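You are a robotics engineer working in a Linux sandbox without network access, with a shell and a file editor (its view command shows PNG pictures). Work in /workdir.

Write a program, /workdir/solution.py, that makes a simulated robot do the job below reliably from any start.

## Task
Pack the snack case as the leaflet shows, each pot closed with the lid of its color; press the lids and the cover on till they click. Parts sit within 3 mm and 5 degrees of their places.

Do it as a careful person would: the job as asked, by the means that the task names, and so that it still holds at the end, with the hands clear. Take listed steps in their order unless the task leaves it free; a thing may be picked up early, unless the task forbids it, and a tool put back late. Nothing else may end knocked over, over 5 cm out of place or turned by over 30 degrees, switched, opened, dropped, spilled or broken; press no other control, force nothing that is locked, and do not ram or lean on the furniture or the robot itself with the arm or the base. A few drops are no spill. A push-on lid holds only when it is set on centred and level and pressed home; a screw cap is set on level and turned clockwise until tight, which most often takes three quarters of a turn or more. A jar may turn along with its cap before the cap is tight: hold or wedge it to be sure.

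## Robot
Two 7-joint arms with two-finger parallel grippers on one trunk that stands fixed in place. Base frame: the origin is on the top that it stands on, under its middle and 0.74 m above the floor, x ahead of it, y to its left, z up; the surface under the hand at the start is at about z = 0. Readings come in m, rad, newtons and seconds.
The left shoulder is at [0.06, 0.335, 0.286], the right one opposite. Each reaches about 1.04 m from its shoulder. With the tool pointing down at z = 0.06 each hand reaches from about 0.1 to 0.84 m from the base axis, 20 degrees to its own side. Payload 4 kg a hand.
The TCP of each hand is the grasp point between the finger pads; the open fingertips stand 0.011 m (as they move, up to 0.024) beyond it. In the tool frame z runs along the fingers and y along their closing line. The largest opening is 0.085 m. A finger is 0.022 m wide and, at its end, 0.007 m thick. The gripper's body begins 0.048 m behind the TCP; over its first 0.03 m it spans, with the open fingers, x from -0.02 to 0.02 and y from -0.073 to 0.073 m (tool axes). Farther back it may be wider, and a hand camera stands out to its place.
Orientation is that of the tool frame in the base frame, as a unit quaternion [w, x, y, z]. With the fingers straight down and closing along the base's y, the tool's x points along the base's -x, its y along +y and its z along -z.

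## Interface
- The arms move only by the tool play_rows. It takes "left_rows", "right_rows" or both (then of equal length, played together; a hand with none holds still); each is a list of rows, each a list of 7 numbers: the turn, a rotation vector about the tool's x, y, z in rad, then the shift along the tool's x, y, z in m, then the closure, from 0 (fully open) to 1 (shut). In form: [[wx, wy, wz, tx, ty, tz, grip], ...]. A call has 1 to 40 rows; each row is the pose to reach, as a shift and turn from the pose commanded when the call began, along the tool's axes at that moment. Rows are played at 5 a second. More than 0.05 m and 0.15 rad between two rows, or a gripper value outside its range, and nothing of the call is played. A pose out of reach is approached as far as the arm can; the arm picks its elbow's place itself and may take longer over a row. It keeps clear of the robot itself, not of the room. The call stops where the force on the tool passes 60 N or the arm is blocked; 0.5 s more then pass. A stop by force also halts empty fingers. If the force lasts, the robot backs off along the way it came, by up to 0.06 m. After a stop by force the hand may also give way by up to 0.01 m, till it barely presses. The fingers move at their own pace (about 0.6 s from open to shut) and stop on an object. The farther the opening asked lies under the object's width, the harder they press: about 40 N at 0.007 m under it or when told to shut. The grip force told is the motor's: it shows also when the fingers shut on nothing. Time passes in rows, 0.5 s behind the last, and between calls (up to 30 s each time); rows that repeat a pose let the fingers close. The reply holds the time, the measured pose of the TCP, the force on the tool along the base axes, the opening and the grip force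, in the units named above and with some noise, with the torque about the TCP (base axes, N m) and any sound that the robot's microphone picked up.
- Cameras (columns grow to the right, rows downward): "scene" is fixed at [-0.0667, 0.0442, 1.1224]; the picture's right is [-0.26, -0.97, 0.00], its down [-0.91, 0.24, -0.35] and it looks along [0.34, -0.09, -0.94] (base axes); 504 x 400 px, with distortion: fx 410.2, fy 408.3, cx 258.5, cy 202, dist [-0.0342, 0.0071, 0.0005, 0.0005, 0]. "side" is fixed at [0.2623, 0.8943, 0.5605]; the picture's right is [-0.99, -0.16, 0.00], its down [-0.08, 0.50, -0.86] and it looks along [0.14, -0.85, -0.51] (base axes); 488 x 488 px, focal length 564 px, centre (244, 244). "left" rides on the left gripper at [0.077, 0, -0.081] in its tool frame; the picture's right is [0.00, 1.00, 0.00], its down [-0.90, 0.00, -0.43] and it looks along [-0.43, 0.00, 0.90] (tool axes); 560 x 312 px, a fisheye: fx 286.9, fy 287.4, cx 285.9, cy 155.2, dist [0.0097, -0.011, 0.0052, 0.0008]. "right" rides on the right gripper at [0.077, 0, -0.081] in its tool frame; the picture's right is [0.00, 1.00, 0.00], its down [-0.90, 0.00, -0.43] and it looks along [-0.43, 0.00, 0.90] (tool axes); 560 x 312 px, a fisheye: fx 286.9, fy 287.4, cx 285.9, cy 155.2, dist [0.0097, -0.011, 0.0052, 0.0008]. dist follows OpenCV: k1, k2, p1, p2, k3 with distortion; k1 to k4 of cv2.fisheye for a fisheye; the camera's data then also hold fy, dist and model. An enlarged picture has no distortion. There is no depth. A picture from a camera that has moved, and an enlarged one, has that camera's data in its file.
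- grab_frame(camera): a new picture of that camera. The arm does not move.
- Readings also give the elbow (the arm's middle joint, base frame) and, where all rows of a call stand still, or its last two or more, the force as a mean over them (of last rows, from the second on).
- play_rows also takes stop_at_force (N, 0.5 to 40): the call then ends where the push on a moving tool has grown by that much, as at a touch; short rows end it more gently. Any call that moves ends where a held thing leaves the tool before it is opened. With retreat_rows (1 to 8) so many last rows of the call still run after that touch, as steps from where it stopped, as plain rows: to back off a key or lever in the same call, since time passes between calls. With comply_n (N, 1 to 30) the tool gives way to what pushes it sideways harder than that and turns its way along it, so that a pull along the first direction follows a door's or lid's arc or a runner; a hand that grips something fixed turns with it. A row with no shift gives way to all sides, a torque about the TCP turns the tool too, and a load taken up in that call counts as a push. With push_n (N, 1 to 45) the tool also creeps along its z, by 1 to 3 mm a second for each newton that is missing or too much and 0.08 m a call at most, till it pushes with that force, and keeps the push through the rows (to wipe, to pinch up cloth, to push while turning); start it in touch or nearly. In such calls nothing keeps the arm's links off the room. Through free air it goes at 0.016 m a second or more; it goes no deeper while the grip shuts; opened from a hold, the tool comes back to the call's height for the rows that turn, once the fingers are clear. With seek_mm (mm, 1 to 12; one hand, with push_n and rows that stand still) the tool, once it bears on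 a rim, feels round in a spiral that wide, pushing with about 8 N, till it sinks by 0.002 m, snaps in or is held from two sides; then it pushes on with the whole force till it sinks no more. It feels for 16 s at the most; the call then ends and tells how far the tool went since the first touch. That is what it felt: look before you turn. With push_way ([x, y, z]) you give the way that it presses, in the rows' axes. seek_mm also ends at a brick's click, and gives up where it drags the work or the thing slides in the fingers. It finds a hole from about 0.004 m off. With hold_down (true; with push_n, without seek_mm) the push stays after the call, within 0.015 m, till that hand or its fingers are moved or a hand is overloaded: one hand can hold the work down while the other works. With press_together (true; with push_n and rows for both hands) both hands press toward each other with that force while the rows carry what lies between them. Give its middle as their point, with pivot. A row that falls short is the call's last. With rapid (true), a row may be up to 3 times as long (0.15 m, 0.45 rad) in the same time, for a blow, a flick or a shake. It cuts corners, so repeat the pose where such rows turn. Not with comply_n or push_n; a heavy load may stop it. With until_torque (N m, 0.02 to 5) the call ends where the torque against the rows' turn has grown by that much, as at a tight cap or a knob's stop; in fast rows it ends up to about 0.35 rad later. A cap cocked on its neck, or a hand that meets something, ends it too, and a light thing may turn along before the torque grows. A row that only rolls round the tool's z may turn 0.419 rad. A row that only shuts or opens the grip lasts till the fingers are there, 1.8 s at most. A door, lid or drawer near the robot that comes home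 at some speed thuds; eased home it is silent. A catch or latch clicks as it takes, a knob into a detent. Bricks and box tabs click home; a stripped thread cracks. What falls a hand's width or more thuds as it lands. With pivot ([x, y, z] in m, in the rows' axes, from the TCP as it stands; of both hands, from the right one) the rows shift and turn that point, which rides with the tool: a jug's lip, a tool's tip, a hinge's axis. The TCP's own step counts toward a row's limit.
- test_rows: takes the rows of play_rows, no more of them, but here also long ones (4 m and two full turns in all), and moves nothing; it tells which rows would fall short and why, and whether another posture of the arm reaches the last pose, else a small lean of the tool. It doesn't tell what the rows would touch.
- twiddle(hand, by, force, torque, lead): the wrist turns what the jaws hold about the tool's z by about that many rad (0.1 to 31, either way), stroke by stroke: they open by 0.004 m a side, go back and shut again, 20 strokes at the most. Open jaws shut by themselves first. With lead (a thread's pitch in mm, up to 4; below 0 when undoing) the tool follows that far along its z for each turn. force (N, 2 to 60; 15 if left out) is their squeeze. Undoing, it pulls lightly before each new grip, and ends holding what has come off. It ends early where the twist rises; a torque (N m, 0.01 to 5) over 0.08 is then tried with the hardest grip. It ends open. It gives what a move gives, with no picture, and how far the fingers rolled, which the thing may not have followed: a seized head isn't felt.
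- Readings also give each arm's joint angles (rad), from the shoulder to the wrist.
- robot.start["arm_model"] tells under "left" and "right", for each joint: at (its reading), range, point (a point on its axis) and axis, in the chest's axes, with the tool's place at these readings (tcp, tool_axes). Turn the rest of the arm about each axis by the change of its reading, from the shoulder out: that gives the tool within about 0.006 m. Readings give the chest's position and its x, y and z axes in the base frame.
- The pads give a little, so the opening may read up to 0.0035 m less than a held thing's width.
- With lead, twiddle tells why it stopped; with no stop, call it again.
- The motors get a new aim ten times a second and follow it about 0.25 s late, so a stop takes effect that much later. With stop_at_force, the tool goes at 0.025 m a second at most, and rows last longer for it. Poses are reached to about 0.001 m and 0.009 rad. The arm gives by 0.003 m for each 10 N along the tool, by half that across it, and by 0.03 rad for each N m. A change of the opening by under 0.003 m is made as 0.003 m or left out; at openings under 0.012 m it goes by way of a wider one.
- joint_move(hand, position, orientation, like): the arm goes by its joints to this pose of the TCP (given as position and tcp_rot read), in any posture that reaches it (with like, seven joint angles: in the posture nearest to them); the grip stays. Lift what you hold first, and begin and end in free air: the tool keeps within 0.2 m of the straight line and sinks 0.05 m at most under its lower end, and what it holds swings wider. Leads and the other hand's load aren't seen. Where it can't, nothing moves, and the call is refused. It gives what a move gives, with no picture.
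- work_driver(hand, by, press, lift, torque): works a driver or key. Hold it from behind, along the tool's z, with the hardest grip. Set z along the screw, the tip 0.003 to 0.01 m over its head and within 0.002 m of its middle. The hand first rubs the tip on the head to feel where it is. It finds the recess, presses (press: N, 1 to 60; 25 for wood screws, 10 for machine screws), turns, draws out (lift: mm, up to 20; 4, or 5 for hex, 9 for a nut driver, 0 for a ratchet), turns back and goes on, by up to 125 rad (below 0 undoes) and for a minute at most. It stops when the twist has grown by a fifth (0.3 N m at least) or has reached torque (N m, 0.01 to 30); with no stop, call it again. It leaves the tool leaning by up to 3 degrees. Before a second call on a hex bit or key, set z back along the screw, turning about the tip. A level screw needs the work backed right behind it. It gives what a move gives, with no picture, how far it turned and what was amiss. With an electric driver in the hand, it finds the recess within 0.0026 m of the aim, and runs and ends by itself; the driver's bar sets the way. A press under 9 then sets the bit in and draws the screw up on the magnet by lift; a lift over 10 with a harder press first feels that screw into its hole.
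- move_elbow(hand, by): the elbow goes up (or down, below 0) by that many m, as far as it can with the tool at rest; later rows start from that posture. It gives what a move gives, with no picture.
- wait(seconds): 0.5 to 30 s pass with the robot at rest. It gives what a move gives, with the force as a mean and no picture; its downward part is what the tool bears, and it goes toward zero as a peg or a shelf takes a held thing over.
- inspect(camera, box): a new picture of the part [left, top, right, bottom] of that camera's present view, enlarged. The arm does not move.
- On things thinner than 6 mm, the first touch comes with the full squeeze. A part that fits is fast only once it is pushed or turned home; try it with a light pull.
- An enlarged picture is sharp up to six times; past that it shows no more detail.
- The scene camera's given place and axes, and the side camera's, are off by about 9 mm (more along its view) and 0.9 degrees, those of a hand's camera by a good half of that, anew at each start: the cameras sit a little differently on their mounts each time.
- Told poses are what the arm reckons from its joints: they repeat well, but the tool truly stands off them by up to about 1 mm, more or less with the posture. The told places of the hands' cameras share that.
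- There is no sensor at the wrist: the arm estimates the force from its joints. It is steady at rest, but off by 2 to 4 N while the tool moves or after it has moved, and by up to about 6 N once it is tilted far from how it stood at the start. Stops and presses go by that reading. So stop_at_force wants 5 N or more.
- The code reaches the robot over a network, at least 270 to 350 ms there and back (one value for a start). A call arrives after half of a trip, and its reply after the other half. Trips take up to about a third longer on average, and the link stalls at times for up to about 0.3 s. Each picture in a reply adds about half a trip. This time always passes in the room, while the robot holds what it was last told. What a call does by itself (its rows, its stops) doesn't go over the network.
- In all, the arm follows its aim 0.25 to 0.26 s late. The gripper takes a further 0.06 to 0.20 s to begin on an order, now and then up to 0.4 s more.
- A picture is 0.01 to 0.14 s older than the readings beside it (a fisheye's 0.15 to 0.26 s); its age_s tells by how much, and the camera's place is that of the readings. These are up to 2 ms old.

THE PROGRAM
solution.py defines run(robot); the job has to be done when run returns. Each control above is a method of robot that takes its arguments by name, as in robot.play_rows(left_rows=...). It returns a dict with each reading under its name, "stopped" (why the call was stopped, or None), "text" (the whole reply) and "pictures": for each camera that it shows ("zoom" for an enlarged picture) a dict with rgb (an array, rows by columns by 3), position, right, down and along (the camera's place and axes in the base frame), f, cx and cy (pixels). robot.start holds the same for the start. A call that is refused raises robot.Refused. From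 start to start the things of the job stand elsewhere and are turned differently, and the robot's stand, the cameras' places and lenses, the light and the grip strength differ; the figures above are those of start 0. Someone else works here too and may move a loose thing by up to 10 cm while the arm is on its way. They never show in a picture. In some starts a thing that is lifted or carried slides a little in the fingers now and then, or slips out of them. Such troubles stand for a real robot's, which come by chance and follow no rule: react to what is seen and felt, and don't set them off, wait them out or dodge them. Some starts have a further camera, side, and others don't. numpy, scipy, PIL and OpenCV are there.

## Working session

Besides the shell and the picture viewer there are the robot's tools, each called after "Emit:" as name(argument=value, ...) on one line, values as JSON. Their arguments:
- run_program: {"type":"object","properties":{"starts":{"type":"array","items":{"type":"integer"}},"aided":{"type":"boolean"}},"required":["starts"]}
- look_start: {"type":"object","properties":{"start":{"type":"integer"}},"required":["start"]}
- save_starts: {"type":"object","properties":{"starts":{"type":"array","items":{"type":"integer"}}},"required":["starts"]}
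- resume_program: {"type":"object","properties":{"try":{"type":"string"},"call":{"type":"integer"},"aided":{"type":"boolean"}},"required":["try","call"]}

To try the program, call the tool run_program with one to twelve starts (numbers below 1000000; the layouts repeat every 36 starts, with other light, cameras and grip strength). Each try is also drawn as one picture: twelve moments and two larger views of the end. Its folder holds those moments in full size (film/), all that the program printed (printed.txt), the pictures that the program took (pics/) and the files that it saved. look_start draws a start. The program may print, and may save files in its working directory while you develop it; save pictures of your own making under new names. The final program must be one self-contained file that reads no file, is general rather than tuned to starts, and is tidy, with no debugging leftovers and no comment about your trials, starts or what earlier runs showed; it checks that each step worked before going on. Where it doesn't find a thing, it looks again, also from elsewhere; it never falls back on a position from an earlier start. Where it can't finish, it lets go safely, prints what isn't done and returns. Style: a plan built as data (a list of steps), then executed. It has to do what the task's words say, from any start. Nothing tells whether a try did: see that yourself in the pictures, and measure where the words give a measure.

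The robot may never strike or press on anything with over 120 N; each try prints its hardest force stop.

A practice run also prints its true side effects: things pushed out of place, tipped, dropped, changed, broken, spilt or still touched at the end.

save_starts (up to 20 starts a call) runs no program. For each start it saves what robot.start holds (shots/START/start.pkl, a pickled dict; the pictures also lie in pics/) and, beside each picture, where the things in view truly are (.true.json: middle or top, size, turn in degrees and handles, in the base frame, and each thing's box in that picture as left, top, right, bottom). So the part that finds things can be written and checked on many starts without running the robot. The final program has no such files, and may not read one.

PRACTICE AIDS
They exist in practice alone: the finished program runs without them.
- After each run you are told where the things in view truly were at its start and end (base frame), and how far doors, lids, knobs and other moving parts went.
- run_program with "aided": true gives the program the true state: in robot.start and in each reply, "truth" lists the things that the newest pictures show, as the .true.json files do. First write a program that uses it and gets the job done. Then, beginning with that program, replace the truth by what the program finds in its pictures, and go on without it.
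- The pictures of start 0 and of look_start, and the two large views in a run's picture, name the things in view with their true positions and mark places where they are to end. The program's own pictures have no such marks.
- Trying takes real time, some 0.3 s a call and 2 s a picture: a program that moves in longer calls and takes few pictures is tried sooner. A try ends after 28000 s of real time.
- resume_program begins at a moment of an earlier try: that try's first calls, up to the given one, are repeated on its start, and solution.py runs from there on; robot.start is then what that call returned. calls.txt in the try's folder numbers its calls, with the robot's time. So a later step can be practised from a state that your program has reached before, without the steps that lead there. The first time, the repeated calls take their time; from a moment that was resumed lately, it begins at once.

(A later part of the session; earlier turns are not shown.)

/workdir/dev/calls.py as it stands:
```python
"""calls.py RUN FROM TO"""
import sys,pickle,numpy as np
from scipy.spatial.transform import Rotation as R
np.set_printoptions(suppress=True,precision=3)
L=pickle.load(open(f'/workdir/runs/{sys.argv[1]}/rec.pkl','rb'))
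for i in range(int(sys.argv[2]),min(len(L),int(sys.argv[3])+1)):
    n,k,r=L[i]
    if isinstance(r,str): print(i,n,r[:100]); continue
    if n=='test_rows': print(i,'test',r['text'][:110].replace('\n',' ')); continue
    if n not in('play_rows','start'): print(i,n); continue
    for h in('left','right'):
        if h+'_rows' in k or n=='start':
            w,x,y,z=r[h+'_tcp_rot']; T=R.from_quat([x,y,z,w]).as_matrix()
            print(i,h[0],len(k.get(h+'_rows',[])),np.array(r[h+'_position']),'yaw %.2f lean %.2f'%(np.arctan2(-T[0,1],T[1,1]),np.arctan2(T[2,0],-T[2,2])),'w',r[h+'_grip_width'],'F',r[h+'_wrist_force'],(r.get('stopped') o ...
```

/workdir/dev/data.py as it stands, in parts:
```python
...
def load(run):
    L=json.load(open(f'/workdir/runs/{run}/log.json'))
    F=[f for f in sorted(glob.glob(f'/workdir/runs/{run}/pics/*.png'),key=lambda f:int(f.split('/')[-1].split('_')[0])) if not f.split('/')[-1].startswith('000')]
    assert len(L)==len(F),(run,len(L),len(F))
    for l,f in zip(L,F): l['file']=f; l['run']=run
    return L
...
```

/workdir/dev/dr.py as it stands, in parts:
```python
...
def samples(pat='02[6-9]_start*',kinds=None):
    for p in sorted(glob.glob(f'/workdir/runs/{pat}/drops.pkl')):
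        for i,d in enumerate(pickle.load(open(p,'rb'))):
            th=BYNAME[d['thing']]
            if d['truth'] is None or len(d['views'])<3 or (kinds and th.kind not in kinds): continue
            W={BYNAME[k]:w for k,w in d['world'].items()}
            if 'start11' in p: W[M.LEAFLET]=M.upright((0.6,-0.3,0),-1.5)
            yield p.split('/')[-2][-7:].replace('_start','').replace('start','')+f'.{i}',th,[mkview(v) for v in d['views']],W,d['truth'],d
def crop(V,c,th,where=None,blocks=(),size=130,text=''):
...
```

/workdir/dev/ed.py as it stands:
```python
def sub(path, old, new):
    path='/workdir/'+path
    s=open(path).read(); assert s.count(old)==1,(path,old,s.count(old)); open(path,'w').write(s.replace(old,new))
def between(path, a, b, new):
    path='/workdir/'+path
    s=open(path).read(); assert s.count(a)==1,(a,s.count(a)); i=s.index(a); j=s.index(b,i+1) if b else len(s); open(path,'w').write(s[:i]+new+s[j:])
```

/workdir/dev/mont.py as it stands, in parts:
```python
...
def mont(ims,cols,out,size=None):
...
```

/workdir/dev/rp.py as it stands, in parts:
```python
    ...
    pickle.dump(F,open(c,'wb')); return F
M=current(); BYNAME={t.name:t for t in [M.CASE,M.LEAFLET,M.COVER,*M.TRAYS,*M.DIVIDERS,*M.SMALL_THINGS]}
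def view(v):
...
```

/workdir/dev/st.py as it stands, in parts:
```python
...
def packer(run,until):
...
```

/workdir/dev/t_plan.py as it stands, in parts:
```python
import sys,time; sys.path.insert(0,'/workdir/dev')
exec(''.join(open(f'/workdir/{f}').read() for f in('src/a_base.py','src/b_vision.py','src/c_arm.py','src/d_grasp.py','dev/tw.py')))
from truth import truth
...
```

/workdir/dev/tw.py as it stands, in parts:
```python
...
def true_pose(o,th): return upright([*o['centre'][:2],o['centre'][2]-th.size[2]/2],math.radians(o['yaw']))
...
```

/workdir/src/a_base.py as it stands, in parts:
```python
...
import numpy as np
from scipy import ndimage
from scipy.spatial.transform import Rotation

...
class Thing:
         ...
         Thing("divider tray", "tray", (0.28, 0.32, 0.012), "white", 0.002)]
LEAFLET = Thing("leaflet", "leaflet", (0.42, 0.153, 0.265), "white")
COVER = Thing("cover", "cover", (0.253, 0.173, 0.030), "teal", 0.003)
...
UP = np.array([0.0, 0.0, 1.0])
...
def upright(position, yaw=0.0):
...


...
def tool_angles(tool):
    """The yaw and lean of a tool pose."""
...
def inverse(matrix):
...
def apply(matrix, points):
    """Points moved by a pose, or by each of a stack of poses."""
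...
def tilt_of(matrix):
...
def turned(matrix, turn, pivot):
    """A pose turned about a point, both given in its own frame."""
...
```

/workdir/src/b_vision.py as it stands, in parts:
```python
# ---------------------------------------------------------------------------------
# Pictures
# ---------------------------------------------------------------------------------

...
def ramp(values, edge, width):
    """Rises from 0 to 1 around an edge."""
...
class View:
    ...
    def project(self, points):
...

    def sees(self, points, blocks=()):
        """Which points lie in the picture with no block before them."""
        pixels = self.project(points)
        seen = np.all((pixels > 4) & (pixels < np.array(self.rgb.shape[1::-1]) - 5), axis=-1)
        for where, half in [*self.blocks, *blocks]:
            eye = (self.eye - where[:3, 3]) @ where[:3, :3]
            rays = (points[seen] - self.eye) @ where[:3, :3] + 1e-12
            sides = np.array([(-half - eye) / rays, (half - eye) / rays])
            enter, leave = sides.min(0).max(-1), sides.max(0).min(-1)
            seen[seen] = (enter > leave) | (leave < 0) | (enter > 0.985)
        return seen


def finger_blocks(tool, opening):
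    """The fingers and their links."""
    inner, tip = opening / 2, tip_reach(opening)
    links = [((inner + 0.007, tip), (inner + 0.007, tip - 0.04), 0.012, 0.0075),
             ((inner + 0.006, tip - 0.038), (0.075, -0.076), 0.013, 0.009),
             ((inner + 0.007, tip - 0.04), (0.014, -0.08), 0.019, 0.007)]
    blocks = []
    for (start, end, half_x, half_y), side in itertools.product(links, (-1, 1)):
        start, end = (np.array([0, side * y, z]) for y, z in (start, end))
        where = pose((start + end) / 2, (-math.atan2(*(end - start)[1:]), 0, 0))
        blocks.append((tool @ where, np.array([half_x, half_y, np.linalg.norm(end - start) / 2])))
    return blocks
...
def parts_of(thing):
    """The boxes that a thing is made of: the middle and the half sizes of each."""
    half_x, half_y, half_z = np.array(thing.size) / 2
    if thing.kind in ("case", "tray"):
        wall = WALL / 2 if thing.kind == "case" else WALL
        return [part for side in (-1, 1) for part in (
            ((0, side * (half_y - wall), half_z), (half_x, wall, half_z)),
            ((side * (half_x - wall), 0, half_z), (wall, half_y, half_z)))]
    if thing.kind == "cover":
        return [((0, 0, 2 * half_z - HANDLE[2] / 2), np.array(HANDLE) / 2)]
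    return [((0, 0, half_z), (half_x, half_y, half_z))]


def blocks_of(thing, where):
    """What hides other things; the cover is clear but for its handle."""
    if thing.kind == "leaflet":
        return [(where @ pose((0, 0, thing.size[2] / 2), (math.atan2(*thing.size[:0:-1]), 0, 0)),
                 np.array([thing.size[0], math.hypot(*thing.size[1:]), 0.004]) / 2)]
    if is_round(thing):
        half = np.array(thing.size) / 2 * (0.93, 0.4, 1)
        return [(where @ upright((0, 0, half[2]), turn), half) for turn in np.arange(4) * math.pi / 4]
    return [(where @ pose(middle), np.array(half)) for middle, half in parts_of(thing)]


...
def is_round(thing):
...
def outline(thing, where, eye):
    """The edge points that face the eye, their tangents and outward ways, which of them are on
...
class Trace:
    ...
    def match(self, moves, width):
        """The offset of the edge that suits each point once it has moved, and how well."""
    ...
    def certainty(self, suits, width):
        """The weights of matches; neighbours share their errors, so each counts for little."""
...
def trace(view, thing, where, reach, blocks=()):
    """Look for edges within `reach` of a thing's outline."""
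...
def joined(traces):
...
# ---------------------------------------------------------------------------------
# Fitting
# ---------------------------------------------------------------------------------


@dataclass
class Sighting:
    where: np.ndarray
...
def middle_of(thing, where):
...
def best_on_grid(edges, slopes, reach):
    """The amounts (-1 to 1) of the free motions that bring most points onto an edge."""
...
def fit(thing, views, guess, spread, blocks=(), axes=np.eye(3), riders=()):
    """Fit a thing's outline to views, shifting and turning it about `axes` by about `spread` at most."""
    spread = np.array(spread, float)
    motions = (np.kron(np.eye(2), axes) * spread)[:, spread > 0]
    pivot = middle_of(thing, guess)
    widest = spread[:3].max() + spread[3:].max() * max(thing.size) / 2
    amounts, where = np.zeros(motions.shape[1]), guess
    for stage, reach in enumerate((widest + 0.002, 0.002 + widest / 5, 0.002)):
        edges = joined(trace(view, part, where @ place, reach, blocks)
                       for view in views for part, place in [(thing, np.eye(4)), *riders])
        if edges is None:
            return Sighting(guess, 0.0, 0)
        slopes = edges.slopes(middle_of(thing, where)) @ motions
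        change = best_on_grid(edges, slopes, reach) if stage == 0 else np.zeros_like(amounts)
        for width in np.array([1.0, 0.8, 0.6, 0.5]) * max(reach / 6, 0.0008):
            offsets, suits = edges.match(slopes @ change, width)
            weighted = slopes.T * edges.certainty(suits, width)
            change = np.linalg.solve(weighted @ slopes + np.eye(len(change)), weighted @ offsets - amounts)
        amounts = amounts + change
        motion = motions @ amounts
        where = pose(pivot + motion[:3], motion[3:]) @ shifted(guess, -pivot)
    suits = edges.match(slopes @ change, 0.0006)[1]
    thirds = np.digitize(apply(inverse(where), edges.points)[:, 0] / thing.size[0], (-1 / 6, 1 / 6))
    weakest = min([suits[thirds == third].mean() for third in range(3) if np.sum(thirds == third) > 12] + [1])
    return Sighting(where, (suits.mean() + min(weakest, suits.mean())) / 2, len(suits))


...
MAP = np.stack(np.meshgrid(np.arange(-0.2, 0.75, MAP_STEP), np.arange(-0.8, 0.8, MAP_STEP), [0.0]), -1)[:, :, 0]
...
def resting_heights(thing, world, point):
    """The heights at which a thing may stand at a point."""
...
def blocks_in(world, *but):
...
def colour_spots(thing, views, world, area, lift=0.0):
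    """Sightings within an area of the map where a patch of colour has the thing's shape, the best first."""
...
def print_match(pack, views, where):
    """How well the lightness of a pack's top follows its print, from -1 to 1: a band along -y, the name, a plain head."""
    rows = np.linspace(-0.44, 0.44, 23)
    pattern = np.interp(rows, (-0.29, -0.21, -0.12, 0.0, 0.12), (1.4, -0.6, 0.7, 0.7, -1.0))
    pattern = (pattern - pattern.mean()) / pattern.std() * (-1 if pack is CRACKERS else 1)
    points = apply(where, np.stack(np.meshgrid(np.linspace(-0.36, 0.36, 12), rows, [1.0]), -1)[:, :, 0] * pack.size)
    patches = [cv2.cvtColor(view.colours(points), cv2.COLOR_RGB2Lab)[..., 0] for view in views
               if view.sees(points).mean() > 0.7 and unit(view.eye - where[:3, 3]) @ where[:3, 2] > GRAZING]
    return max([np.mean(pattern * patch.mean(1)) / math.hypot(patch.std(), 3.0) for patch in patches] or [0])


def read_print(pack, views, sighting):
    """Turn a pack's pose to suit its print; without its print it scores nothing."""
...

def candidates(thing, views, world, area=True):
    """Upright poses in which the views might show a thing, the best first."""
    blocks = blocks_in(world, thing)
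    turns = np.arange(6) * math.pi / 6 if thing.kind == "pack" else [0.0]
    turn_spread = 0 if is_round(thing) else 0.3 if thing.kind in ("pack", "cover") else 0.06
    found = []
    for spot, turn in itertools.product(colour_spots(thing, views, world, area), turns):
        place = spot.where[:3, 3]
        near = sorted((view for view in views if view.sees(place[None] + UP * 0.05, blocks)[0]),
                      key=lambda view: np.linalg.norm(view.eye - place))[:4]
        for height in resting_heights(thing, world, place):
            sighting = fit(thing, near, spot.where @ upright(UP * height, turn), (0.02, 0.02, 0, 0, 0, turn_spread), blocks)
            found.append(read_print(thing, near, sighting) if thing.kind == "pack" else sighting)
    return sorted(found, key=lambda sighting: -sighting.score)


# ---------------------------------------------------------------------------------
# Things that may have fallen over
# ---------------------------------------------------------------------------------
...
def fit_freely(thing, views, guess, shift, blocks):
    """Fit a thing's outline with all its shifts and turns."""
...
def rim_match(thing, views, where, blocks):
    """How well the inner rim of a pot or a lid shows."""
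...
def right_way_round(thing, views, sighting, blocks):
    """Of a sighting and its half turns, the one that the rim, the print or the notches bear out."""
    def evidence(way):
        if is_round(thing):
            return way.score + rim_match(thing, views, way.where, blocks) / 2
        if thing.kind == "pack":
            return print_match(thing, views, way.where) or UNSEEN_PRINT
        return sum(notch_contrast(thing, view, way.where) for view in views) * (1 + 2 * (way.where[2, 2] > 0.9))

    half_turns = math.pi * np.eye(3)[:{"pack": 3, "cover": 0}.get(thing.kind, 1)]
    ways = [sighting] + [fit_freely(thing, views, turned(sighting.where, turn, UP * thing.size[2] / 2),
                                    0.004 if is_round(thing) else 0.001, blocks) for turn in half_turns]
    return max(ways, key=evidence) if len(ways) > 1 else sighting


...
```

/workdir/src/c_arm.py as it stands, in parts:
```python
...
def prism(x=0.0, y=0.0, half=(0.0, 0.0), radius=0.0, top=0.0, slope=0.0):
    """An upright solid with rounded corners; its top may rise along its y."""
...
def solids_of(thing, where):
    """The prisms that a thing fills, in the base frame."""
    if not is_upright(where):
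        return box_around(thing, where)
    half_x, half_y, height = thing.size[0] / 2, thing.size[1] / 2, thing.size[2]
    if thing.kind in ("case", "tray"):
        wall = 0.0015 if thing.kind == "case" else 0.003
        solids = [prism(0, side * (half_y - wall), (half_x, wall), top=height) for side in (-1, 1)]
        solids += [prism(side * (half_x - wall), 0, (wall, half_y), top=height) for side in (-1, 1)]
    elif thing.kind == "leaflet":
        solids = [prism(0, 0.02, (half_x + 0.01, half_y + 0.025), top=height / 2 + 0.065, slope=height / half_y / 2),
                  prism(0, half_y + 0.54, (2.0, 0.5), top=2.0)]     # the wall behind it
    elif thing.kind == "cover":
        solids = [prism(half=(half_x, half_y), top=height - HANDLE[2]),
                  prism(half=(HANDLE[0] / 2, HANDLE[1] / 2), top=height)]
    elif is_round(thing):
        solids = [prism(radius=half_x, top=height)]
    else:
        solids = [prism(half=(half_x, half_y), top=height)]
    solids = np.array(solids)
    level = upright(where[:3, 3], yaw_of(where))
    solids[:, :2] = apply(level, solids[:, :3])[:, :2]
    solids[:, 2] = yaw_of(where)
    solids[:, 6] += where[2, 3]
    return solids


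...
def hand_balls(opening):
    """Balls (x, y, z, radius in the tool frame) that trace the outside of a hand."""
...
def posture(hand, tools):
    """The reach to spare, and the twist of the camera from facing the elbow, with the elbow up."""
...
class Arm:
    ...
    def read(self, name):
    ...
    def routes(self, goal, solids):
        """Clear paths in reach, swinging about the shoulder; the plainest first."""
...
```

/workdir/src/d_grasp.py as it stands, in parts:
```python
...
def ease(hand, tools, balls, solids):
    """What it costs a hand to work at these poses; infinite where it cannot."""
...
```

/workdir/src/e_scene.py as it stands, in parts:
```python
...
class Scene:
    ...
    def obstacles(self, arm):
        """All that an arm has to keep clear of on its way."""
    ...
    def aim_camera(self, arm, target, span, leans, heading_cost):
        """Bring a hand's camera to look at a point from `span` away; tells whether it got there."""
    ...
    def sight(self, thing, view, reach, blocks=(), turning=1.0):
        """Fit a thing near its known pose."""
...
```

```bash
cd /workdir/dev; export OMP_NUM_THREADS=1; cat > e.py <<'EOF'
from st import *
np.set_printoptions(precision=3)
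for run,n,spot in (('027_start1',88,(0.257,-0.403)),('027_start17',269,(0.232,0.444))):
    P=packer(run,n)
    def gtb(arm,tools,costs,above=0):
        sol=P.obstacles(arm); c=costs+M.ease(arm.hand,tools,M.hand_balls(0.085),sol); o=np.argsort(c)[:np.isfinite(c).sum()]
        print(run,arm.hand,'reach',(M.posture(arm.hand,tools)[0]>0.003).sum(),'finite',len(o),[(round(M.tool_angles(tools[i])[0],1),len(list(M.itertools.islice(arm.routes(tools[i],sol),1)))) for i in o])
    P.go_to_best=gtb
    for arm in P.arms:
        for span,leans in((0.22,(-0.15,0.05)),(0.22,(-0.4,0.3)),(0.3,(-0.15,0.05))): P.aim_camera(arm,(*spot,0.02),span,leans,lambda y:0)
EOF
python3 e.py | cut -c1-330
```

```text
027_start1 left reach 3 finite 0 []
027_start1 left reach 18 finite 2 [(-2.1, 1), (-1.8, 1)]
027_start1 left reach 5 finite 0 []
027_start1 right reach 20 finite 0 []
027_start1 right reach 30 finite 18 [(-2.1, 1), (1.6, 1), (-2.4, 1), (1.8, 1), (-2.6, 1), (2.1, 1), (-2.9, 1), (2.4, 1), (3.1, 1), (2.6, 1), (2.9, 1), (-1.3, 1), (0.5, 1), (1.3, 1), (-1.0, 1), (0.3, 1), (-0.8, 1), (0.8, 1)]
027_start1 right reach 6 finite 0 []
027_start17 left reach 17 finite 0 []
027_start17 left reach 30 finite 18 [(-1.3, 1), (2.4, 1), (2.6, 1), (-1.6, 1), (2.9, 1), (-1.8, 1), (3.1, 1), (-2.1, 1), (-2.9, 1), (-2.4, 1), (-2.6, 1), (-0.3, 1), (1.3, 1), (1.6, 1), (-0.0, 1), (1.0, 1), (-0.5, 1), (-1.0, 1)]
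027_start17 left reach 5 finite 0 []
027_start17 right reach 0 finite 0 []
027_start17 right reach 13 finite 3 [(1.8, 1), (2.1, 1), (1.6, 1)]
027_start17 right reach 0 finite 0 []
```

```bash
cd /workdir/dev; export OMP_NUM_THREADS=1; cat > e.py <<'EOF'
from ed import *
A,B='src/a_base.py','src/b_vision.py'
sub(A,'''LEAFLET = Thing(''','''RACK = Thing("rack", "rack", (0.14, 0.11, 0.025), "brown")
LEAFLET = Thing(''')
sub(B,'''    def sees(self, points, blocks=()):
        """Which points lie in the picture with no block before them."""
        pixels = self.project(points)
        seen = np.all((pixels > 4) & (pixels < np.array(self.rgb.shape[1::-1]) - 5), axis=-1)
        for where, half in [*self.blocks, *blocks]:
            eye = (self.eye - where[:3, 3]) @ where[:3, :3]
            rays = (points[seen] - self.eye) @ where[:3, :3] + 1e-12
            sides = np.array([(-half - eye) / rays, (half - eye) / rays])
            enter, leave = sides.min(0).max(-1), sides.max(0).min(-1)
            seen[seen] = (enter > leave) | (leave < 0) | (enter > 0.985)
        return seen
''','''    def sees(self, points, blocks=()):
        """Which points lie in the picture with no block before them."""
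        pixels = self.project(points)
        seen = np.all((pixels > 4) & (pixels < np.array(self.rgb.shape[1::-1]) - 5), axis=-1)
        seen[seen] = in_sight(self.eye, points[seen], [*self.blocks, *blocks])
        return seen

    def share_of(self, thing, where, blocks):
        """How much of a thing's outline is in sight."""
        seen = self.sees(outline(thing, where, self.eye)[0], blocks)
        return seen.sum() / max(len(seen), 1)


def in_sight(eye, points, blocks):
    """Which points have no block between them and the eye."""
    clear = np.ones(len(points), bool)
    for where, half in blocks:
        start = (eye - where[:3, 3]) @ where[:3, :3]
        rays = (points - eye) @ where[:3, :3] + 1e-12
        sides = np.array([(-half - start) / rays, (half - start) / rays])
        enter, leave = sides.min(0).max(-1), sides.max(0).min(-1)
        clear &= (enter > leave) | (leave < 0) | (enter > 0.985)
    return clear
''')
sub(B,'''    if thing.kind == "cover":
        return [((0, 0, 2 * half_z''','''    if thing is RACK:
        return [((side * (half_x - 0.01), 0, half_z), (0.01, half_y, half_z)) for side in (-1, 1)]
    if thing is COVER:
        return [((0, 0, 2 * half_z''')
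between(B,'def candidates(','\n\n# ------','''def candidates(thing, views, world, area=True):
    """Upright poses in which the views might show a thing, the best first."""
    blocks = blocks_in(world, thing)
    turns = np.arange(6) * math.pi / 6 if thing.kind == "pack" else [0.0]
    turn_spread = 0 if is_round(thing) else 0.3 if thing.kind in ("pack", "cover") else 0.06
    found = []
    for spot in colour_spots(thing, views, world, area):
        place = spot.where[:3, 3]
        for height, turn in itertools.product(resting_heights(thing, world, place), turns):
            guess = spot.where @ upright(UP * height, turn)
            near = sorted((view for view in views if view.share_of(thing, guess, blocks) > 0.3),
                          key=lambda view: np.linalg.norm(view.eye - place))[:4]
            sighting = fit(thing, near, guess, (0.02, 0.02, 0, 0, 0, turn_spread), blocks)
            if near and thing.kind not in ("case", "tray"):
                sighting.score *= ramp(max(view.share_of(thing, sighting.where, blocks) for view in near), 0.65, 0.3)
            found.append(read_print(thing, near, sighting) if thing.kind == "pack" else sighting)
    return sorted(found, key=lambda sighting: -sighting.score)
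''')
sub(B,'''            return way.score + rim_match(thing, views, way.where, blocks) / 2''','''            return way.score + 0.8 * rim_match(thing, views, way.where, blocks)''')
sub(B,'''    ways = [sighting] + [fit_freely(thing, views, turned(sighting.where, turn, UP * thing.size[2] / 2),
                                    0.004 if is_round(thing) else 0.001, blocks) for turn in half_turns]
''','''    ways = [Sighting(turned(sighting.where, turn, UP * thing.size[2] / 2), 0, 0) for turn in half_turns]
    for shift in (0.004, 0.002) if is_round(thing) else (0.001,):
        ways = [fit_freely(thing, views, way.where, shift, blocks) for way in ways]
''')
sub(B,'''    return max(ways, key=evidence) if len(ways) > 1 else sighting''','''    return max(sighting, *ways, key=evidence) if ways else sighting''')
sub('src/c_arm.py','''    if thing.kind in ("case", "tray"):
        wall = 0.0015 if thing.kind == "case" else 0.003
        solids = [prism(0, side * (half_y - wall), (half_x, wall), top=height) for side in (-1, 1)]
        solids += [prism(side * (half_x - wall), 0, (wall, half_y), top=height) for side in (-1, 1)]
    elif thing.kind == "leaflet":''','''    if thing.kind == "leaflet":''')
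sub('src/c_arm.py','''        solids = [prism(half=(half_x, half_y), top=height)]
    solids = np''','''        solids = [prism(*middle[:2], half[:2], top=height) for middle, half in parts_of(thing)]
    solids = np''')
sub('dev/rp.py','M.CASE,M.LEAFLET,','M.CASE,M.RACK,M.LEAFLET,')
EOF
python3 e.py; cat > a.py <<'EOF'
from dr import *
for i,(n,th,V,W,o,d) in enumerate(samples()):
    if i%2!=int(sys.argv[1]): continue
    V=V[1:4]; c=np.array(o['centre']); at=d['asked'][:3,3] if 'asked' in d else c
    H=M.candidates(th,V,W,np.linalg.norm(M.MAP[...,:2]-at[:2],axis=-1)<0.13); B=M.blocks_in(W,th)
    if not H or H[0].score<0.1: print(n,th.name[:8],o['tilt'],'-'); continue
    h=H[0]; L=M.fit_freely(th,V,M.fit_freely(th,V,h.where,0.006,B).where,0.002,B); r=M.right_way_round(th,V,L,B)
    raw=M.fit(th,V,h.where,(0.001,0.001,0,0,0,0),B).score
    print(n,th.name[:8],o['tilt'],f"e{1000*np.linalg.norm(M.middle_of(th,h.where)-c):.0f} up {h.score:.2f} ({raw:.2f}) free {L.score:.2f} t{np.degrees(M.tilt_of(L.where)):.0f} way t{np.degrees(M.tilt_of(r.where)):.0f}",f"print {M.print_match(th,V,h.where):.2f}" if th.kind=='pack' else '')
EOF
(python3 a.py 0 >/tmp/a0.txt 2>&1 & python3 a.py 1 > /tmp/a1.txt 2>&1; wait); cat /tmp/a0.txt /tmp/a1.txt | awk '{print}' | sort -t' ' -k2,2 | cut -c1-90
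```

```text
0.0 blue pot 0 e0 up 0.27 (0.27) free 0.35 t1 way t1 
11.0 blue pot 180 e2 up 0.22 (0.22) free 0.32 t2 way t177 
12.0 blue pot 19 e7 up 0.22 (0.22) free 0.41 t18 way t18 
12.3 blue lid 180 e1 up 0.34 (0.34) free 0.40 t2 way t178 
34.0 blue pot 0 e1 up 0.42 (0.42) free 0.43 t1 way t1 
4.0 blue pot 87 e7 up 0.12 (0.12) free 0.18 t8 way t8 
4.2 blue lid 180 e1 up 0.37 (0.37) free 0.42 t1 way t179 
7.0 blue pot 0 e1 up 0.39 (0.39) free 0.40 t2 way t2 
7.3 blue lid 180 e1 up 0.33 (0.32) free 0.41 t0 way t179 
0.8 cover 18 e56 up 0.16 (0.22) free 0.23 t5 way t5 
11.7 cover 5 e15 up 0.21 (0.21) free 0.54 t7 way t7 
12.9 cover 3 -
4.8 cover 14 e44 up 0.12 (0.12) free 0.14 t8 way t8 
7.12 cover 5 -
0.6 cracker  18 e61 up 0.14 (0.16) free 0.16 t4 way t176 print 0.57
11.6 cracker  90 e7 up 0.18 (0.18) free 0.24 t4 way t4 print 0.68
4.6 cracker  169 -
7.7 cracker  163 e6 up 0.20 (0.26) free 0.43 t14 way t166 print 0.51
1.1 first sh 0 e1 up 0.50 (0.50) free 0.54 t1 way t1 
1.3 first sh 1 e1 up 0.56 (0.56) free 0.56 t1 way t1 
12.7 first sh 90 -
7.10 first sh 90 e28 up 0.10 (0.10) free 0.19 t4 way t4 
12.6 long div 85 -
7.9 long div 97 e18 up 0.10 (0.11) free 0.18 t21 way t21 
0.5 oat bite 22 e11 up 0.21 (0.21) free 0.29 t11 way t169 print 0.70
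11.5 oat bite 90 e5 up 0.17 (0.21) free 0.26 t1 way t179 print 0.54
4.5 oat bite 14 e8 up 0.30 (0.30) free 0.37 t10 way t10 print 0.73
9.0 oat bite 0 e631 up 0.19 (0.20) free 0.19 t11 way t11 print 0.77
0.7 raisin b 0 e0 up 0.45 (0.45) free 0.49 t1 way t1 print 0.90
12.5 raisin b 90 e7 up 0.11 (0.18) free 0.19 t2 way t178 print 0.45
2.0 raisin b 0 e0 up 0.47 (0.47) free 0.48 t0 way t0 print 0.86
2.1 raisin b 0 e1 up 0.32 (0.32) free 0.32 t1 way t1 print 0.86
2.2 raisin b 0 e2 up 0.21 (0.20) free 0.29 t10 way t10 print 0.73
2.3 raisin b 0 e2 up 0.20 (0.19) free 0.28 t4 way t4 print 0.70
2.4 raisin b 0 e1 up 0.21 (0.20) free 0.29 t10 way t10 print 0.75
2.5 raisin b 0 e2 up 0.21 (0.20) free 0.28 t5 way t5 print 0.67
2.6 raisin b 0 e2 up 0.29 (0.29) free 0.33 t2 way t2 print 0.61
4.7 raisin b 47 e23 up 0.13 (0.14) free 0.17 t5 way t175 print 0.57
7.8 raisin b 10 e5 up 0.20 (0.20) free 0.51 t10 way t10 print 0.59
0.2 red pot 180 e2 up 0.16 (0.16) free 0.28 t1 way t177 
0.4 red lid 153 e11 up 0.19 (0.19) free 0.31 t13 way t166 
11.1 red pot 0 e0 up 0.41 (0.41) free 0.41 t0 way t0 
11.4 red lid 168 e6 up 0.23 (0.23) free 0.41 t13 way t167 
12.2 red pot 87 e3 up 0.10 (0.10) free 0.15 t7 way t176 
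17.1 red lid 0 e1 up 0.38 (0.38) free 0.39 t2 way t2 
32.0 red pot 0 e0 up 0.41 (0.40) free 0.42 t3 way t3 
4.1 red pot 180 e2 up 0.16 (0.16) free 0.29 t3 way t177 
4.4 red lid 180 e1 up 0.34 (0.33) free 0.40 t3 way t179 
7.2 red pot 180 e11 up 0.14 (0.14) free 0.24 t2 way t178 
7.5 red lid 180 e1 up 0.35 (0.35) free 0.41 t1 way t179 
12.8 second s 89 e25 up 0.13 (0.13) free 0.17 t7 way t7 
7.11 second s 92 e34 up 0.14 (0.14) free 0.24 t8 way t8 
8.0 second s 0 e1 up 0.62 (0.62) free 0.68 t1 way t1 
0.1 yellow p 87 e3 up 0.14 (0.15) free 0.17 t4 way t4 
0.3 yellow l 165 e7 up 0.23 (0.24) free 0.44 t15 way t164 
11.3 yellow l 161 e8 up 0.20 (0.19) free 0.39 t17 way t162 
12.1 yellow p 89 e2 up 0.16 (0.16) free 0.17 t6 way t168 
12.4 yellow l 0 e1 up 0.38 (0.38) free 0.39 t1 way t1 
3.0 yellow l 8 -
3.1 yellow l 0 e1 up 0.40 (0.40) free 0.41 t1 way t1 
6.0 yellow l 0 e1 up 0.36 (0.36) free 0.37 t1 way t1 
7.1 yellow p 87 e2 up 0.15 (0.15) free 0.16 t6 way t6 
7.4 yellow l 180 e1 up 0.35 (0.35) free 0.42 t0 way t179 
```

```bash
cd /workdir/dev; export OMP_NUM_THREADS=1; cat > e.py <<'EOF'
from dr import *
ims=[]
for n,th,V,W,o,d in samples('027_start*'):
    if n not in('2.1','2.2','2.6','3.0','9.0'): continue
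    V=V[1:4]; c=np.array(o['centre']); B=M.blocks_in(W,th); w=M.true_pose(o,th)
    if n=='9.0': w=M.candidates(th,V,W,np.linalg.norm(M.MAP[...,:2]-d['asked'][:2,3],axis=-1)<0.13)[0].where; c=w[:3,3]
    print(n,o['centre'],o['yaw'],[round(M.fit(th,[v],w,(0.003,0.003,0,0,0,0.05),B).score,2) for v in V],[1000*(M.fit(th,[v],w,(0.003,0.003,0,0,0,0.05),B).where-w)[:2,3] for v in V])
    ims+=[crop(v,c,th,w,B,180,n) for v in V]
mont(ims,6,'view/m.png')
EOF
python3 e.py; grep -i 'calib\|mount' ../runs/027_start2/out.txt | head -3
```

```text
2.1 [0.381, 0.2, 0.016] 0.0 [np.float64(0.33), np.float64(0.35), np.float64(0.29)] [array([ 1. , -0.1]), array([0.9, 0.3]), array([-0.9,  0.1])]
2.2 [0.381, 0.201, 0.016] 60.0 [np.float64(0.24), np.float64(0.29), np.float64(0.22)] [array([-1.3,  0.4]), array([ 1.3, -1. ]), array([-1.8,  0.7])]
2.6 [0.312, -0.56, 0.011] 90.0 [np.float64(0.3), np.float64(0.36), np.float64(0.29)] [array([ 1.9, -0.5]), array([ 2.3, -0.9]), array([-1. , -0.4])]
3.0 [0.318, -0.039, 0.044] 58.0 [np.float64(0.26), np.float64(0.2), np.float64(0.32)] [array([-1. ,  0.5]), array([-0.7,  0.1]), array([-0.6,  0.7])]
9.0 [0.374, 0.502, 0.01] -53.0 [np.float64(0.23), np.float64(0.32), np.float64(0.25)] [array([ 0.4, -0.5]), array([0.3, 0.4]), array([-0.3, -1.5])]
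```

View /workdir/dev/view/m.png

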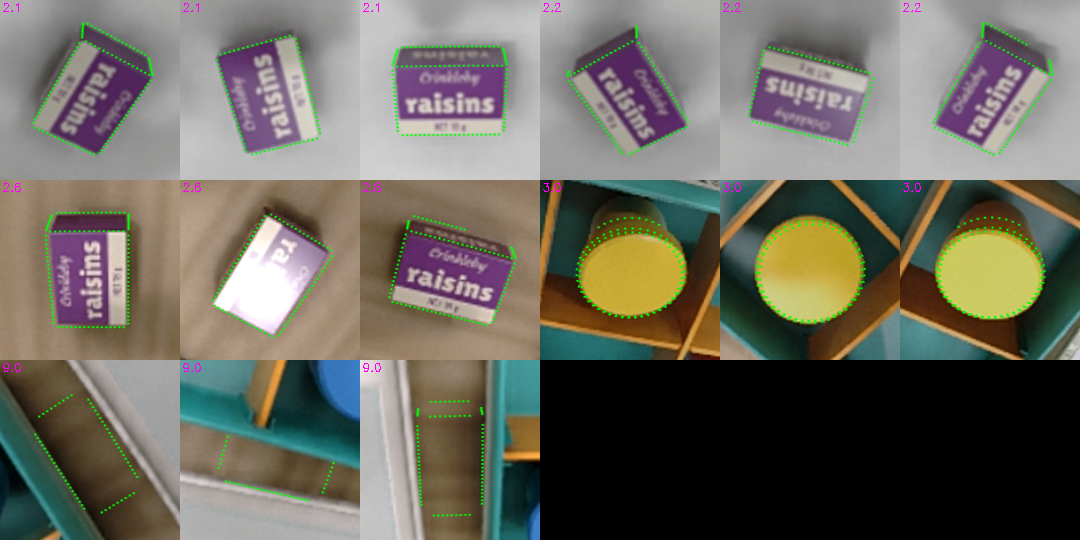

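```bash
cd /workdir/dev; export OMP_NUM_THREADS=1; cat > e.py <<'EOF'
from ed import *
A,B='src/a_base.py','src/b_vision.py'
sub(A,'from scipy import ndimage\n','from scipy import linalg, ndimage\n')
between(B,'        edges = joined(trace(view, part, where @ place','        motion = motions @ amounts','''        traces = [joined(trace(view, part, where @ place, reach, blocks) for part, place in parts) for view in views]
        edges = joined(traces)
        if edges is None:
            return Sighting(guess, 0.0, 0)
        slopes = edges.slopes(middle_of(thing, where)) @ motions
        change = best_on_grid(edges, slopes, reach) if stage == 0 else np.zeros_like(amounts)
        drifts = linalg.block_diag(*[one.outward @ view.camera[:3, :2] for one, view in zip(traces, views) if one])
        slopes = np.c_[slopes, drifts * VIEW_DRIFT * (len(views) > 1)]
        change, before = (np.pad(values, (0, drifts.shape[1])) for values in (change, amounts))
        for width in np.array([1.0, 0.8, 0.6, 0.5]) * max(reach / 6, 0.0008):
            offsets, suits = edges.match(slopes @ change, width)
            weighted = slopes.T * edges.certainty(suits, width)
            change = np.linalg.solve(weighted @ slopes + np.eye(len(change)), weighted @ offsets - before)
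        amounts = amounts + change[:len(amounts)]
''')
sub(B,'''    pivot = middle_of(thing, guess)
''','''    parts, pivot = [(thing, np.eye(4)), *riders], middle_of(thing, guess)
''')
sub(B,'''# Fitting
# ---------------------------------------------------------------------------------

''','''# Fitting
# ---------------------------------------------------------------------------------

VIEW_DRIFT = 0.0007     # views from different postures disagree by about this much

''')
sub(B,'math.hypot(patch.std(), 3.0)','math.hypot(patch.std(), 8.0)')
EOF
python3 e.py; (python3 a.py 0 >/tmp/a0.txt 2>&1 & python3 a.py 1 > /tmp/a1.txt 2>&1; wait); cat /tmp/a0.txt /tmp/a1.txt | grep -v ' -$\|divi\| sh \|second\|lid\|w l'| sort -t' ' -k2,2 | cut -c1-90
```

```text
0.0 blue pot 0 e0 up 0.34 (0.34) free 0.36 t1 way t1 
11.0 blue pot 180 e2 up 0.22 (0.22) free 0.33 t3 way t177 
12.0 blue pot 19 e7 up 0.22 (0.22) free 0.42 t18 way t18 
34.0 blue pot 0 e0 up 0.43 (0.43) free 0.45 t1 way t1 
4.0 blue pot 87 e7 up 0.14 (0.14) free 0.18 t8 way t8 
7.0 blue pot 0 e1 up 0.40 (0.40) free 0.41 t1 way t1 
0.8 cover 18 e57 up 0.16 (0.22) free 0.23 t5 way t5 
11.7 cover 5 e15 up 0.16 (0.16) free 0.57 t7 way t7 
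4.8 cover 14 e44 up 0.13 (0.13) free 0.15 t14 way t14 
0.6 cracker  18 e85 up 0.11 (0.14) free 0.14 t2 way t178 print 0.53
11.6 cracker  90 e7 up 0.24 (0.24) free 0.28 t5 way t5 print 0.67
7.7 cracker  163 e6 up 0.15 (0.23) free 0.46 t15 way t165 print 0.41
7.9 long div 97 e18 up 0.11 (0.11) free 0.16 t11 way t11 
0.5 oat bite 22 e11 up 0.23 (0.23) free 0.29 t11 way t169 print 0.62
11.5 oat bite 90 e5 up 0.14 (0.21) free 0.28 t1 way t179 print 0.46
4.5 oat bite 14 e8 up 0.32 (0.32) free 0.40 t10 way t10 print 0.63
9.0 oat bite 0 e631 up 0.23 (0.23) free 0.23 t6 way t174 print 0.60
0.7 raisin b 0 e0 up 0.48 (0.48) free 0.50 t0 way t0 print 0.83
12.5 raisin b 90 e7 up 0.12 (0.23) free 0.23 t1 way t179 print 0.40
2.0 raisin b 0 e0 up 0.47 (0.47) free 0.48 t0 way t0 print 0.78
2.1 raisin b 0 e0 up 0.35 (0.32) free 0.35 t1 way t1 print 0.79
2.2 raisin b 0 e2 up 0.22 (0.20) free 0.32 t9 way t9 print 0.66
2.3 raisin b 0 e2 up 0.27 (0.27) free 0.28 t10 way t10 print 0.65
2.4 raisin b 0 e2 up 0.24 (0.22) free 0.32 t10 way t10 print 0.66
2.5 raisin b 0 e2 up 0.28 (0.27) free 0.29 t10 way t10 print 0.62
2.6 raisin b 0 e2 up 0.25 (0.30) free 0.34 t2 way t2 print 0.55
4.7 raisin b 47 e23 up 0.11 (0.17) free 0.17 t4 way t176 print 0.53
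7.8 raisin b 10 e6 up 0.21 (0.22) free 0.51 t10 way t10 print 0.64
0.2 red pot 180 e1 up 0.19 (0.17) free 0.28 t0 way t177 
11.1 red pot 0 e0 up 0.42 (0.42) free 0.42 t0 way t0 
12.2 red pot 87 e2 up 0.11 (0.10) free 0.15 t6 way t176 
32.0 red pot 0 e0 up 0.41 (0.41) free 0.43 t4 way t4 
4.1 red pot 180 e1 up 0.22 (0.20) free 0.30 t3 way t177 
7.2 red pot 180 e11 up 0.16 (0.20) free 0.26 t2 way t178 
0.1 yellow p 87 e3 up 0.15 (0.15) free 0.17 t4 way t4 
12.1 yellow p 89 e2 up 0.16 (0.17) free 0.18 t5 way t174 
7.1 yellow p 87 e2 up 0.15 (0.15) free 0.16 t9 way t9 
```

```bash
cd /workdir/dev; export OMP_NUM_THREADS=1; cat > e.py <<'EOF'
from dr import *
ims=[]
for n,th,V,W,o,d in samples('027_start2'):
    if n not in('2.2',): continue
    V=V[1:4]; c=np.array(o['centre']); B=M.blocks_in(W,th); w=M.true_pose(o,th); print(o)
    for v in V:
        e=M.trace(v,th,w,0.003,B); off,s=e.match(np.zeros(len(e.points)),0.0015); p=M.apply(M.inverse(w),e.points)
        key=np.round(np.c_[p[:,:2]/np.array(th.size[:2])*2*0.52,p[:,2]/th.size[2]]).astype(int)
        print([(tuple(map(int,k)),round(1000*float(np.median(off[(key==k).all(1)])),1),round(float(s[(key==k).all(1)].mean()),2)) for k in np.unique(key,axis=0) if (key==k).all(1).sum()>5])
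    ims+=[crop(v,c,th,w,B,380,n) for v in V]
mont(ims,3,'view/m.png')
EOF
python3 e.py
```

```text
{'name': 'raisin box', 'centre': [0.381, 0.201, 0.016], 'size': [0.05, 0.036, 0.022], 'yaw': 60.0, 'tilt': 0, 'foot_top_z': [0.005, 0.027]}
[((-1, 0, 1), -1.3, 0.23), ((0, -1, 1), -1.2, 0.38), ((0, 1, 1), -1.5, 0.23), ((1, 0, 1), -0.3, 0.58)]
[((-1, 0, 1), -1.5, 0.33), ((0, -1, 1), -1.5, 0.23), ((0, 1, 1), -1.4, 0.43), ((1, 0, 1), -0.3, 0.61)]
[((-1, 0, 1), -1.5, 0.37), ((0, -1, 1), -1.7, 0.27), ((0, 1, 1), -1.3, 0.26), ((1, 0, 0), -0.5, 0.58), ((1, 0, 1), -0.1, 0.35)]
```

View /workdir/dev/view/m.png

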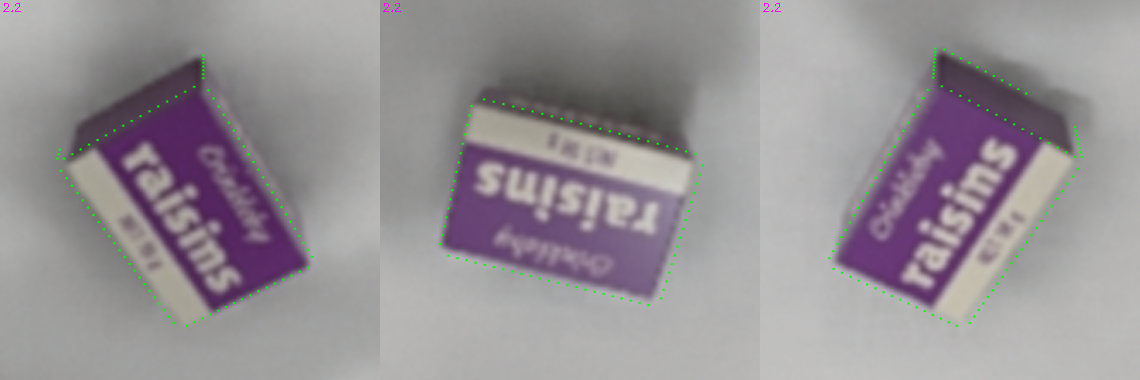

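```bash
cd /workdir/dev; export OMP_NUM_THREADS=1; cat > e.py <<'EOF'
from dr import *
ims=[]
for n,th,V,W,o,d in samples():
    if n not in('2.0','2.1','2.6','0.7'): continue
    V=V[1:4]; c=np.array(o['centre']); B=M.blocks_in(W,th); w=M.true_pose(o,th); print(n,o['centre'],o['yaw'])
    for v in V[:2]:
        e=M.trace(v,th,w,0.003,B); off,s=e.match(np.zeros(len(e.points)),0.0015); p=M.apply(M.inverse(w),e.points)
        key=np.round(np.c_[p[:,:2]/np.array(th.size[:2])*2*0.52,p[:,2]/th.size[2]]).astype(int)
        print([(tuple(map(int,k)),round(1000*float(np.median(off[(key==k).all(1)])),1),round(float(s[(key==k).all(1)].mean()),2)) for k in np.unique(key,axis=0) if (key==k).all(1).sum()>5 and k[2]==1])
    ims+=[crop(V[0],c,th,w,B,300,n)]
mont(ims,4,'view/m.png')
EOF
python3 e.py; python3 calls.py 027_start2 390 392 | cut -c1-150; python3 calls.py 027_start2 411 413 | cut -c1-150; python3 - <<'EOF'
import pickle
L=pickle.load(open('/workdir/runs/027_start2/rec.pkl','rb'))
for i in (391,412,520,629): print(i,[ (L[i][2].get(h+'_grip_width'),L[i][2].get(h+'_gripper_force')) for h in('left','right')])
EOF
```

```text
0.7 [0.414, -0.175, 0.017] -161.0
[((-1, 0, 1), 0.5, 0.63), ((0, -1, 1), 0.2, 0.67), ((0, 1, 1), 0.5, 0.34), ((1, 0, 1), -0.0, 0.38)]
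[((-1, 0, 1), -0.0, 0.37), ((0, -1, 1), 0.1, 0.67), ((0, 1, 1), 0.0, 0.65), ((1, 0, 1), 0.6, 0.61)]
2.0 [0.475, 0.071, 0.011] 80.0
[((-1, 0, 1), -0.0, 0.38), ((0, -1, 1), -0.0, 0.66), ((0, 1, 1), 0.3, 0.37), ((1, 0, 1), -0.0, 0.67)]
[((-1, 0, 1), -0.1, 0.38), ((0, -1, 1), -0.2, 0.39), ((0, 1, 1), 0.6, 0.61), ((1, 0, 1), 0.6, 0.62)]
2.1 [0.381, 0.2, 0.016] 0.0
[((-1, 0, 1), -1.1, 0.28), ((0, -1, 1), -0.1, 0.36), ((0, 1, 1), -0.2, 0.67), ((1, 0, 1), -1.0, 0.5)]
[((-1, 0, 1), -0.9, 0.49), ((0, -1, 1), -0.5, 0.34), ((0, 1, 1), 0.2, 0.68), ((1, 0, 1), -0.7, 0.34)]
2.6 [0.312, -0.56, 0.011] 90.0
[((-1, 0, 1), -1.3, 0.48), ((0, -1, 1), -0.9, 0.33), ((0, 1, 1), -1.9, 0.29), ((1, 0, 1), -0.1, 0.38)]
[((-1, 0, 1), 0.6, 0.23), ((0, -1, 1), -0.9, 0.33), ((0, 1, 1), -2.3, 0.22), ((1, 0, 1), -0.7, 0.61)]
390 grab_frame
391 l 2 [0.475 0.071 0.027] yaw 2.98 lean -0.00 w 0.048 F [0.1, -1.5, 4.8] 
392 l 4 [0.475 0.071 0.1  ] yaw 2.98 lean -0.00 w 0.0473 F [-0.8, -2.6, -1.4] 
411 grab_frame
412 l 2 [0.382 0.2   0.033] yaw -3.13 lean -0.00 w 0.0348 F [-0.7, -1.6, 2.3] 
413 l 4 [0.381 0.2   0.105] yaw -3.13 lean 0.00 w 0.0324 F [-0.2, -1.3, 0.6] 
391 [(0.048, 28.4), (0.0852, 0.1)]
412 [(0.0348, 35.1), (0.0852, 0.1)]
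520 [(0.0852, 0.0), (0.0473, 23.4)]
629 [(0.0484, 0.1), (0.0324, 18.3)]
```

View /workdir/dev/view/m.png

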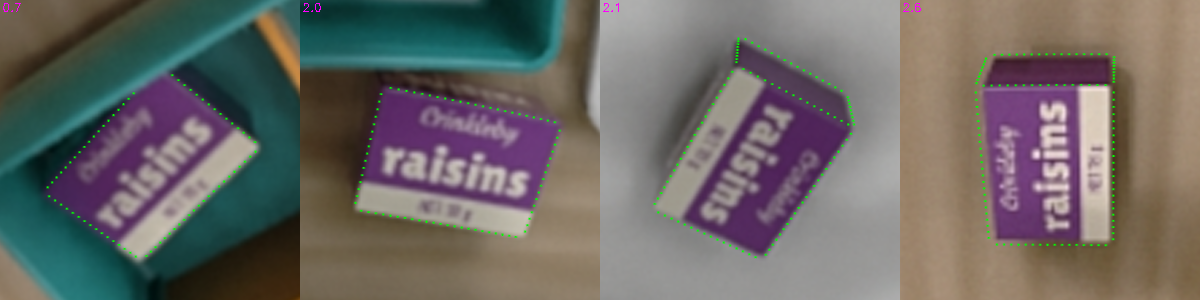

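```bash
cd /workdir/dev; cat sq.py | head -30; cat > e.py <<'EOF'
import pickle,glob,re,numpy as np
out={}
for d in sorted(glob.glob('/workdir/runs/02[3-7]_start*')):
    try: L=pickle.load(open(d+'/rec.pkl','rb')); T=open(d+'/out.txt').read()
    except: continue
    marks=[(int(a),b) for a,b in re.findall(r'\[(\d+)\] \d+s == (.*)',T)]
    for (a,name),(b,_) in zip(marks,marks[1:]):
        if not any(k in name for k in('raisin','oat','cracker','red pot','red lid')): continue
        for i in range(a+1,min(b,len(L)-3)):
            n,k,r=L[i]
            if n!='play_rows' or isinstance(r,str): continue
            h='left' if 'left_rows' in k else 'right'
            if r[h+'_gripper_force']>5 and len(k[h+'_rows'])==2 and r[h+'_grip_width']>0.02:
                r2=L[i+1][2]; out.setdefault(name,[]).append(f"{1000*r[h+'_grip_width']:.1f}/{r[h+'_gripper_force']:.0f}>{1000*r2[h+'_grip_width']:.1f}/{r2[h+'_gripper_force']:.0f}"); break
for k,v in out.items(): print(k,' '.join(v[-16:]))
EOF
python3 e.py
```

```text
LEVELS={0.359:(5,7,9,5,5,6),0.355:(6,8,11,6,7,9),0.377:(7,10,13,8,10,60),0.343:(8,9,12,10,13,60)}
def run(robot):
    arms={h:Arm(robot,h) for h in SHOULDERS}; W=true_world(robot.start['truth'])
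    S=lambda *skip: np.vstack([solids_of(k,v) for k,v in W.items() if k not in skip]+[ROBOT_SOLIDS])
    for a in list(arms.values())[::-1]: a.travel(a.rest,S())
    for th,sq in zip((*POTS.values(),OAT_BITE,CRACKERS,RAISINS),LEVELS[round(W[CASE][0,3],3)]):
        w=grip_width(th); g=sorted(grasps(th,W[th],[(W[th],0)],S(th)),key=lambda g:g.hand!='left')[0]; a=arms[g.hand]
        take=W[th]@inverse(g.grip); a.opening=w+0.008
        try:
            a.travel(shifted(take,UP*HOVER),S()); a.glide(take,0.01); out=[]
            a.set_opening(max(0,w-sq/1000))
            for k in range(3):
                out.append(f"{1000*(w-a.width):.1f}mm/{a.read('gripper_force')}N"); a.reply=robot.wait(seconds=3)
            print(th.name,sq,*out)
            a.set_opening(w+0.008); a.glide(shifted(take,UP*HOVER))
            if g.hand=='right': a.travel(a.rest,S())
        except Setback as e: print(th.name,e)
red pot 39.9/15>39.9/16 39.2/21>39.2/21 49.3/36>49.3/38 39.6/19>39.6/18 39.6/19>39.6/19 39.5/21>39.5/18 39.7/20>39.7/20 39.6/20>39.6/21 49.1/36>49.1/36 39.6/22>39.6/22 39.9/16>39.9/15 48.7/24>48.7/24 39.8/21>39.8/20 39.5/22>39.5/21 39.6/19>39.6/20 39.5/19>39.5/19
red lid 48.8/24>48.8/24 49.2/38>49.2/38 49.0/39>49.0/39 49.3/38>49.3/38 48.8/31>48.8/31 49.2/33>49.2/33 48.8/35>48.8/36 49.1/25>49.1/36 49.2/38>49.2/38 49.1/27>48.7/27 48.7/37>48.7/37 48.8/31>48.8/30 48.9/29>48.9/29
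oat bite pack 27.6/14>27.6/14 27.6/23>27.6/23 27.6/18>27.6/18 27.7/18>27.7/18 27.6/16>27.6/15 27.5/17>27.5/18 27.2/20>27.2/20 27.1/22>27.1/22 27.9/15>27.9/16 27.7/20>27.7/20 27.7/18>27.7/18 22.1/28>22.1/27
cracker pack 39.6/8>39.6/8 38.4/14>38.9/12 39.5/10>39.5/10 39.3/9>39.3/10 38.7/10>38.7/10 38.3/10>38.3/8 39.6/15>38.9/13 39.7/10>39.7/9 39.2/10>39.2/10 39.3/9>39.3/9
raisin box 35.2/18>35.2/18 34.7/22>34.7/23 35.3/23>35.3/23 34.4/26>34.4/21 35.3/34>35.3/35 48.0/28>47.3/23 35.3/21>35.3/20 34.4/27>34.4/22 35.3/23>35.3/23
```

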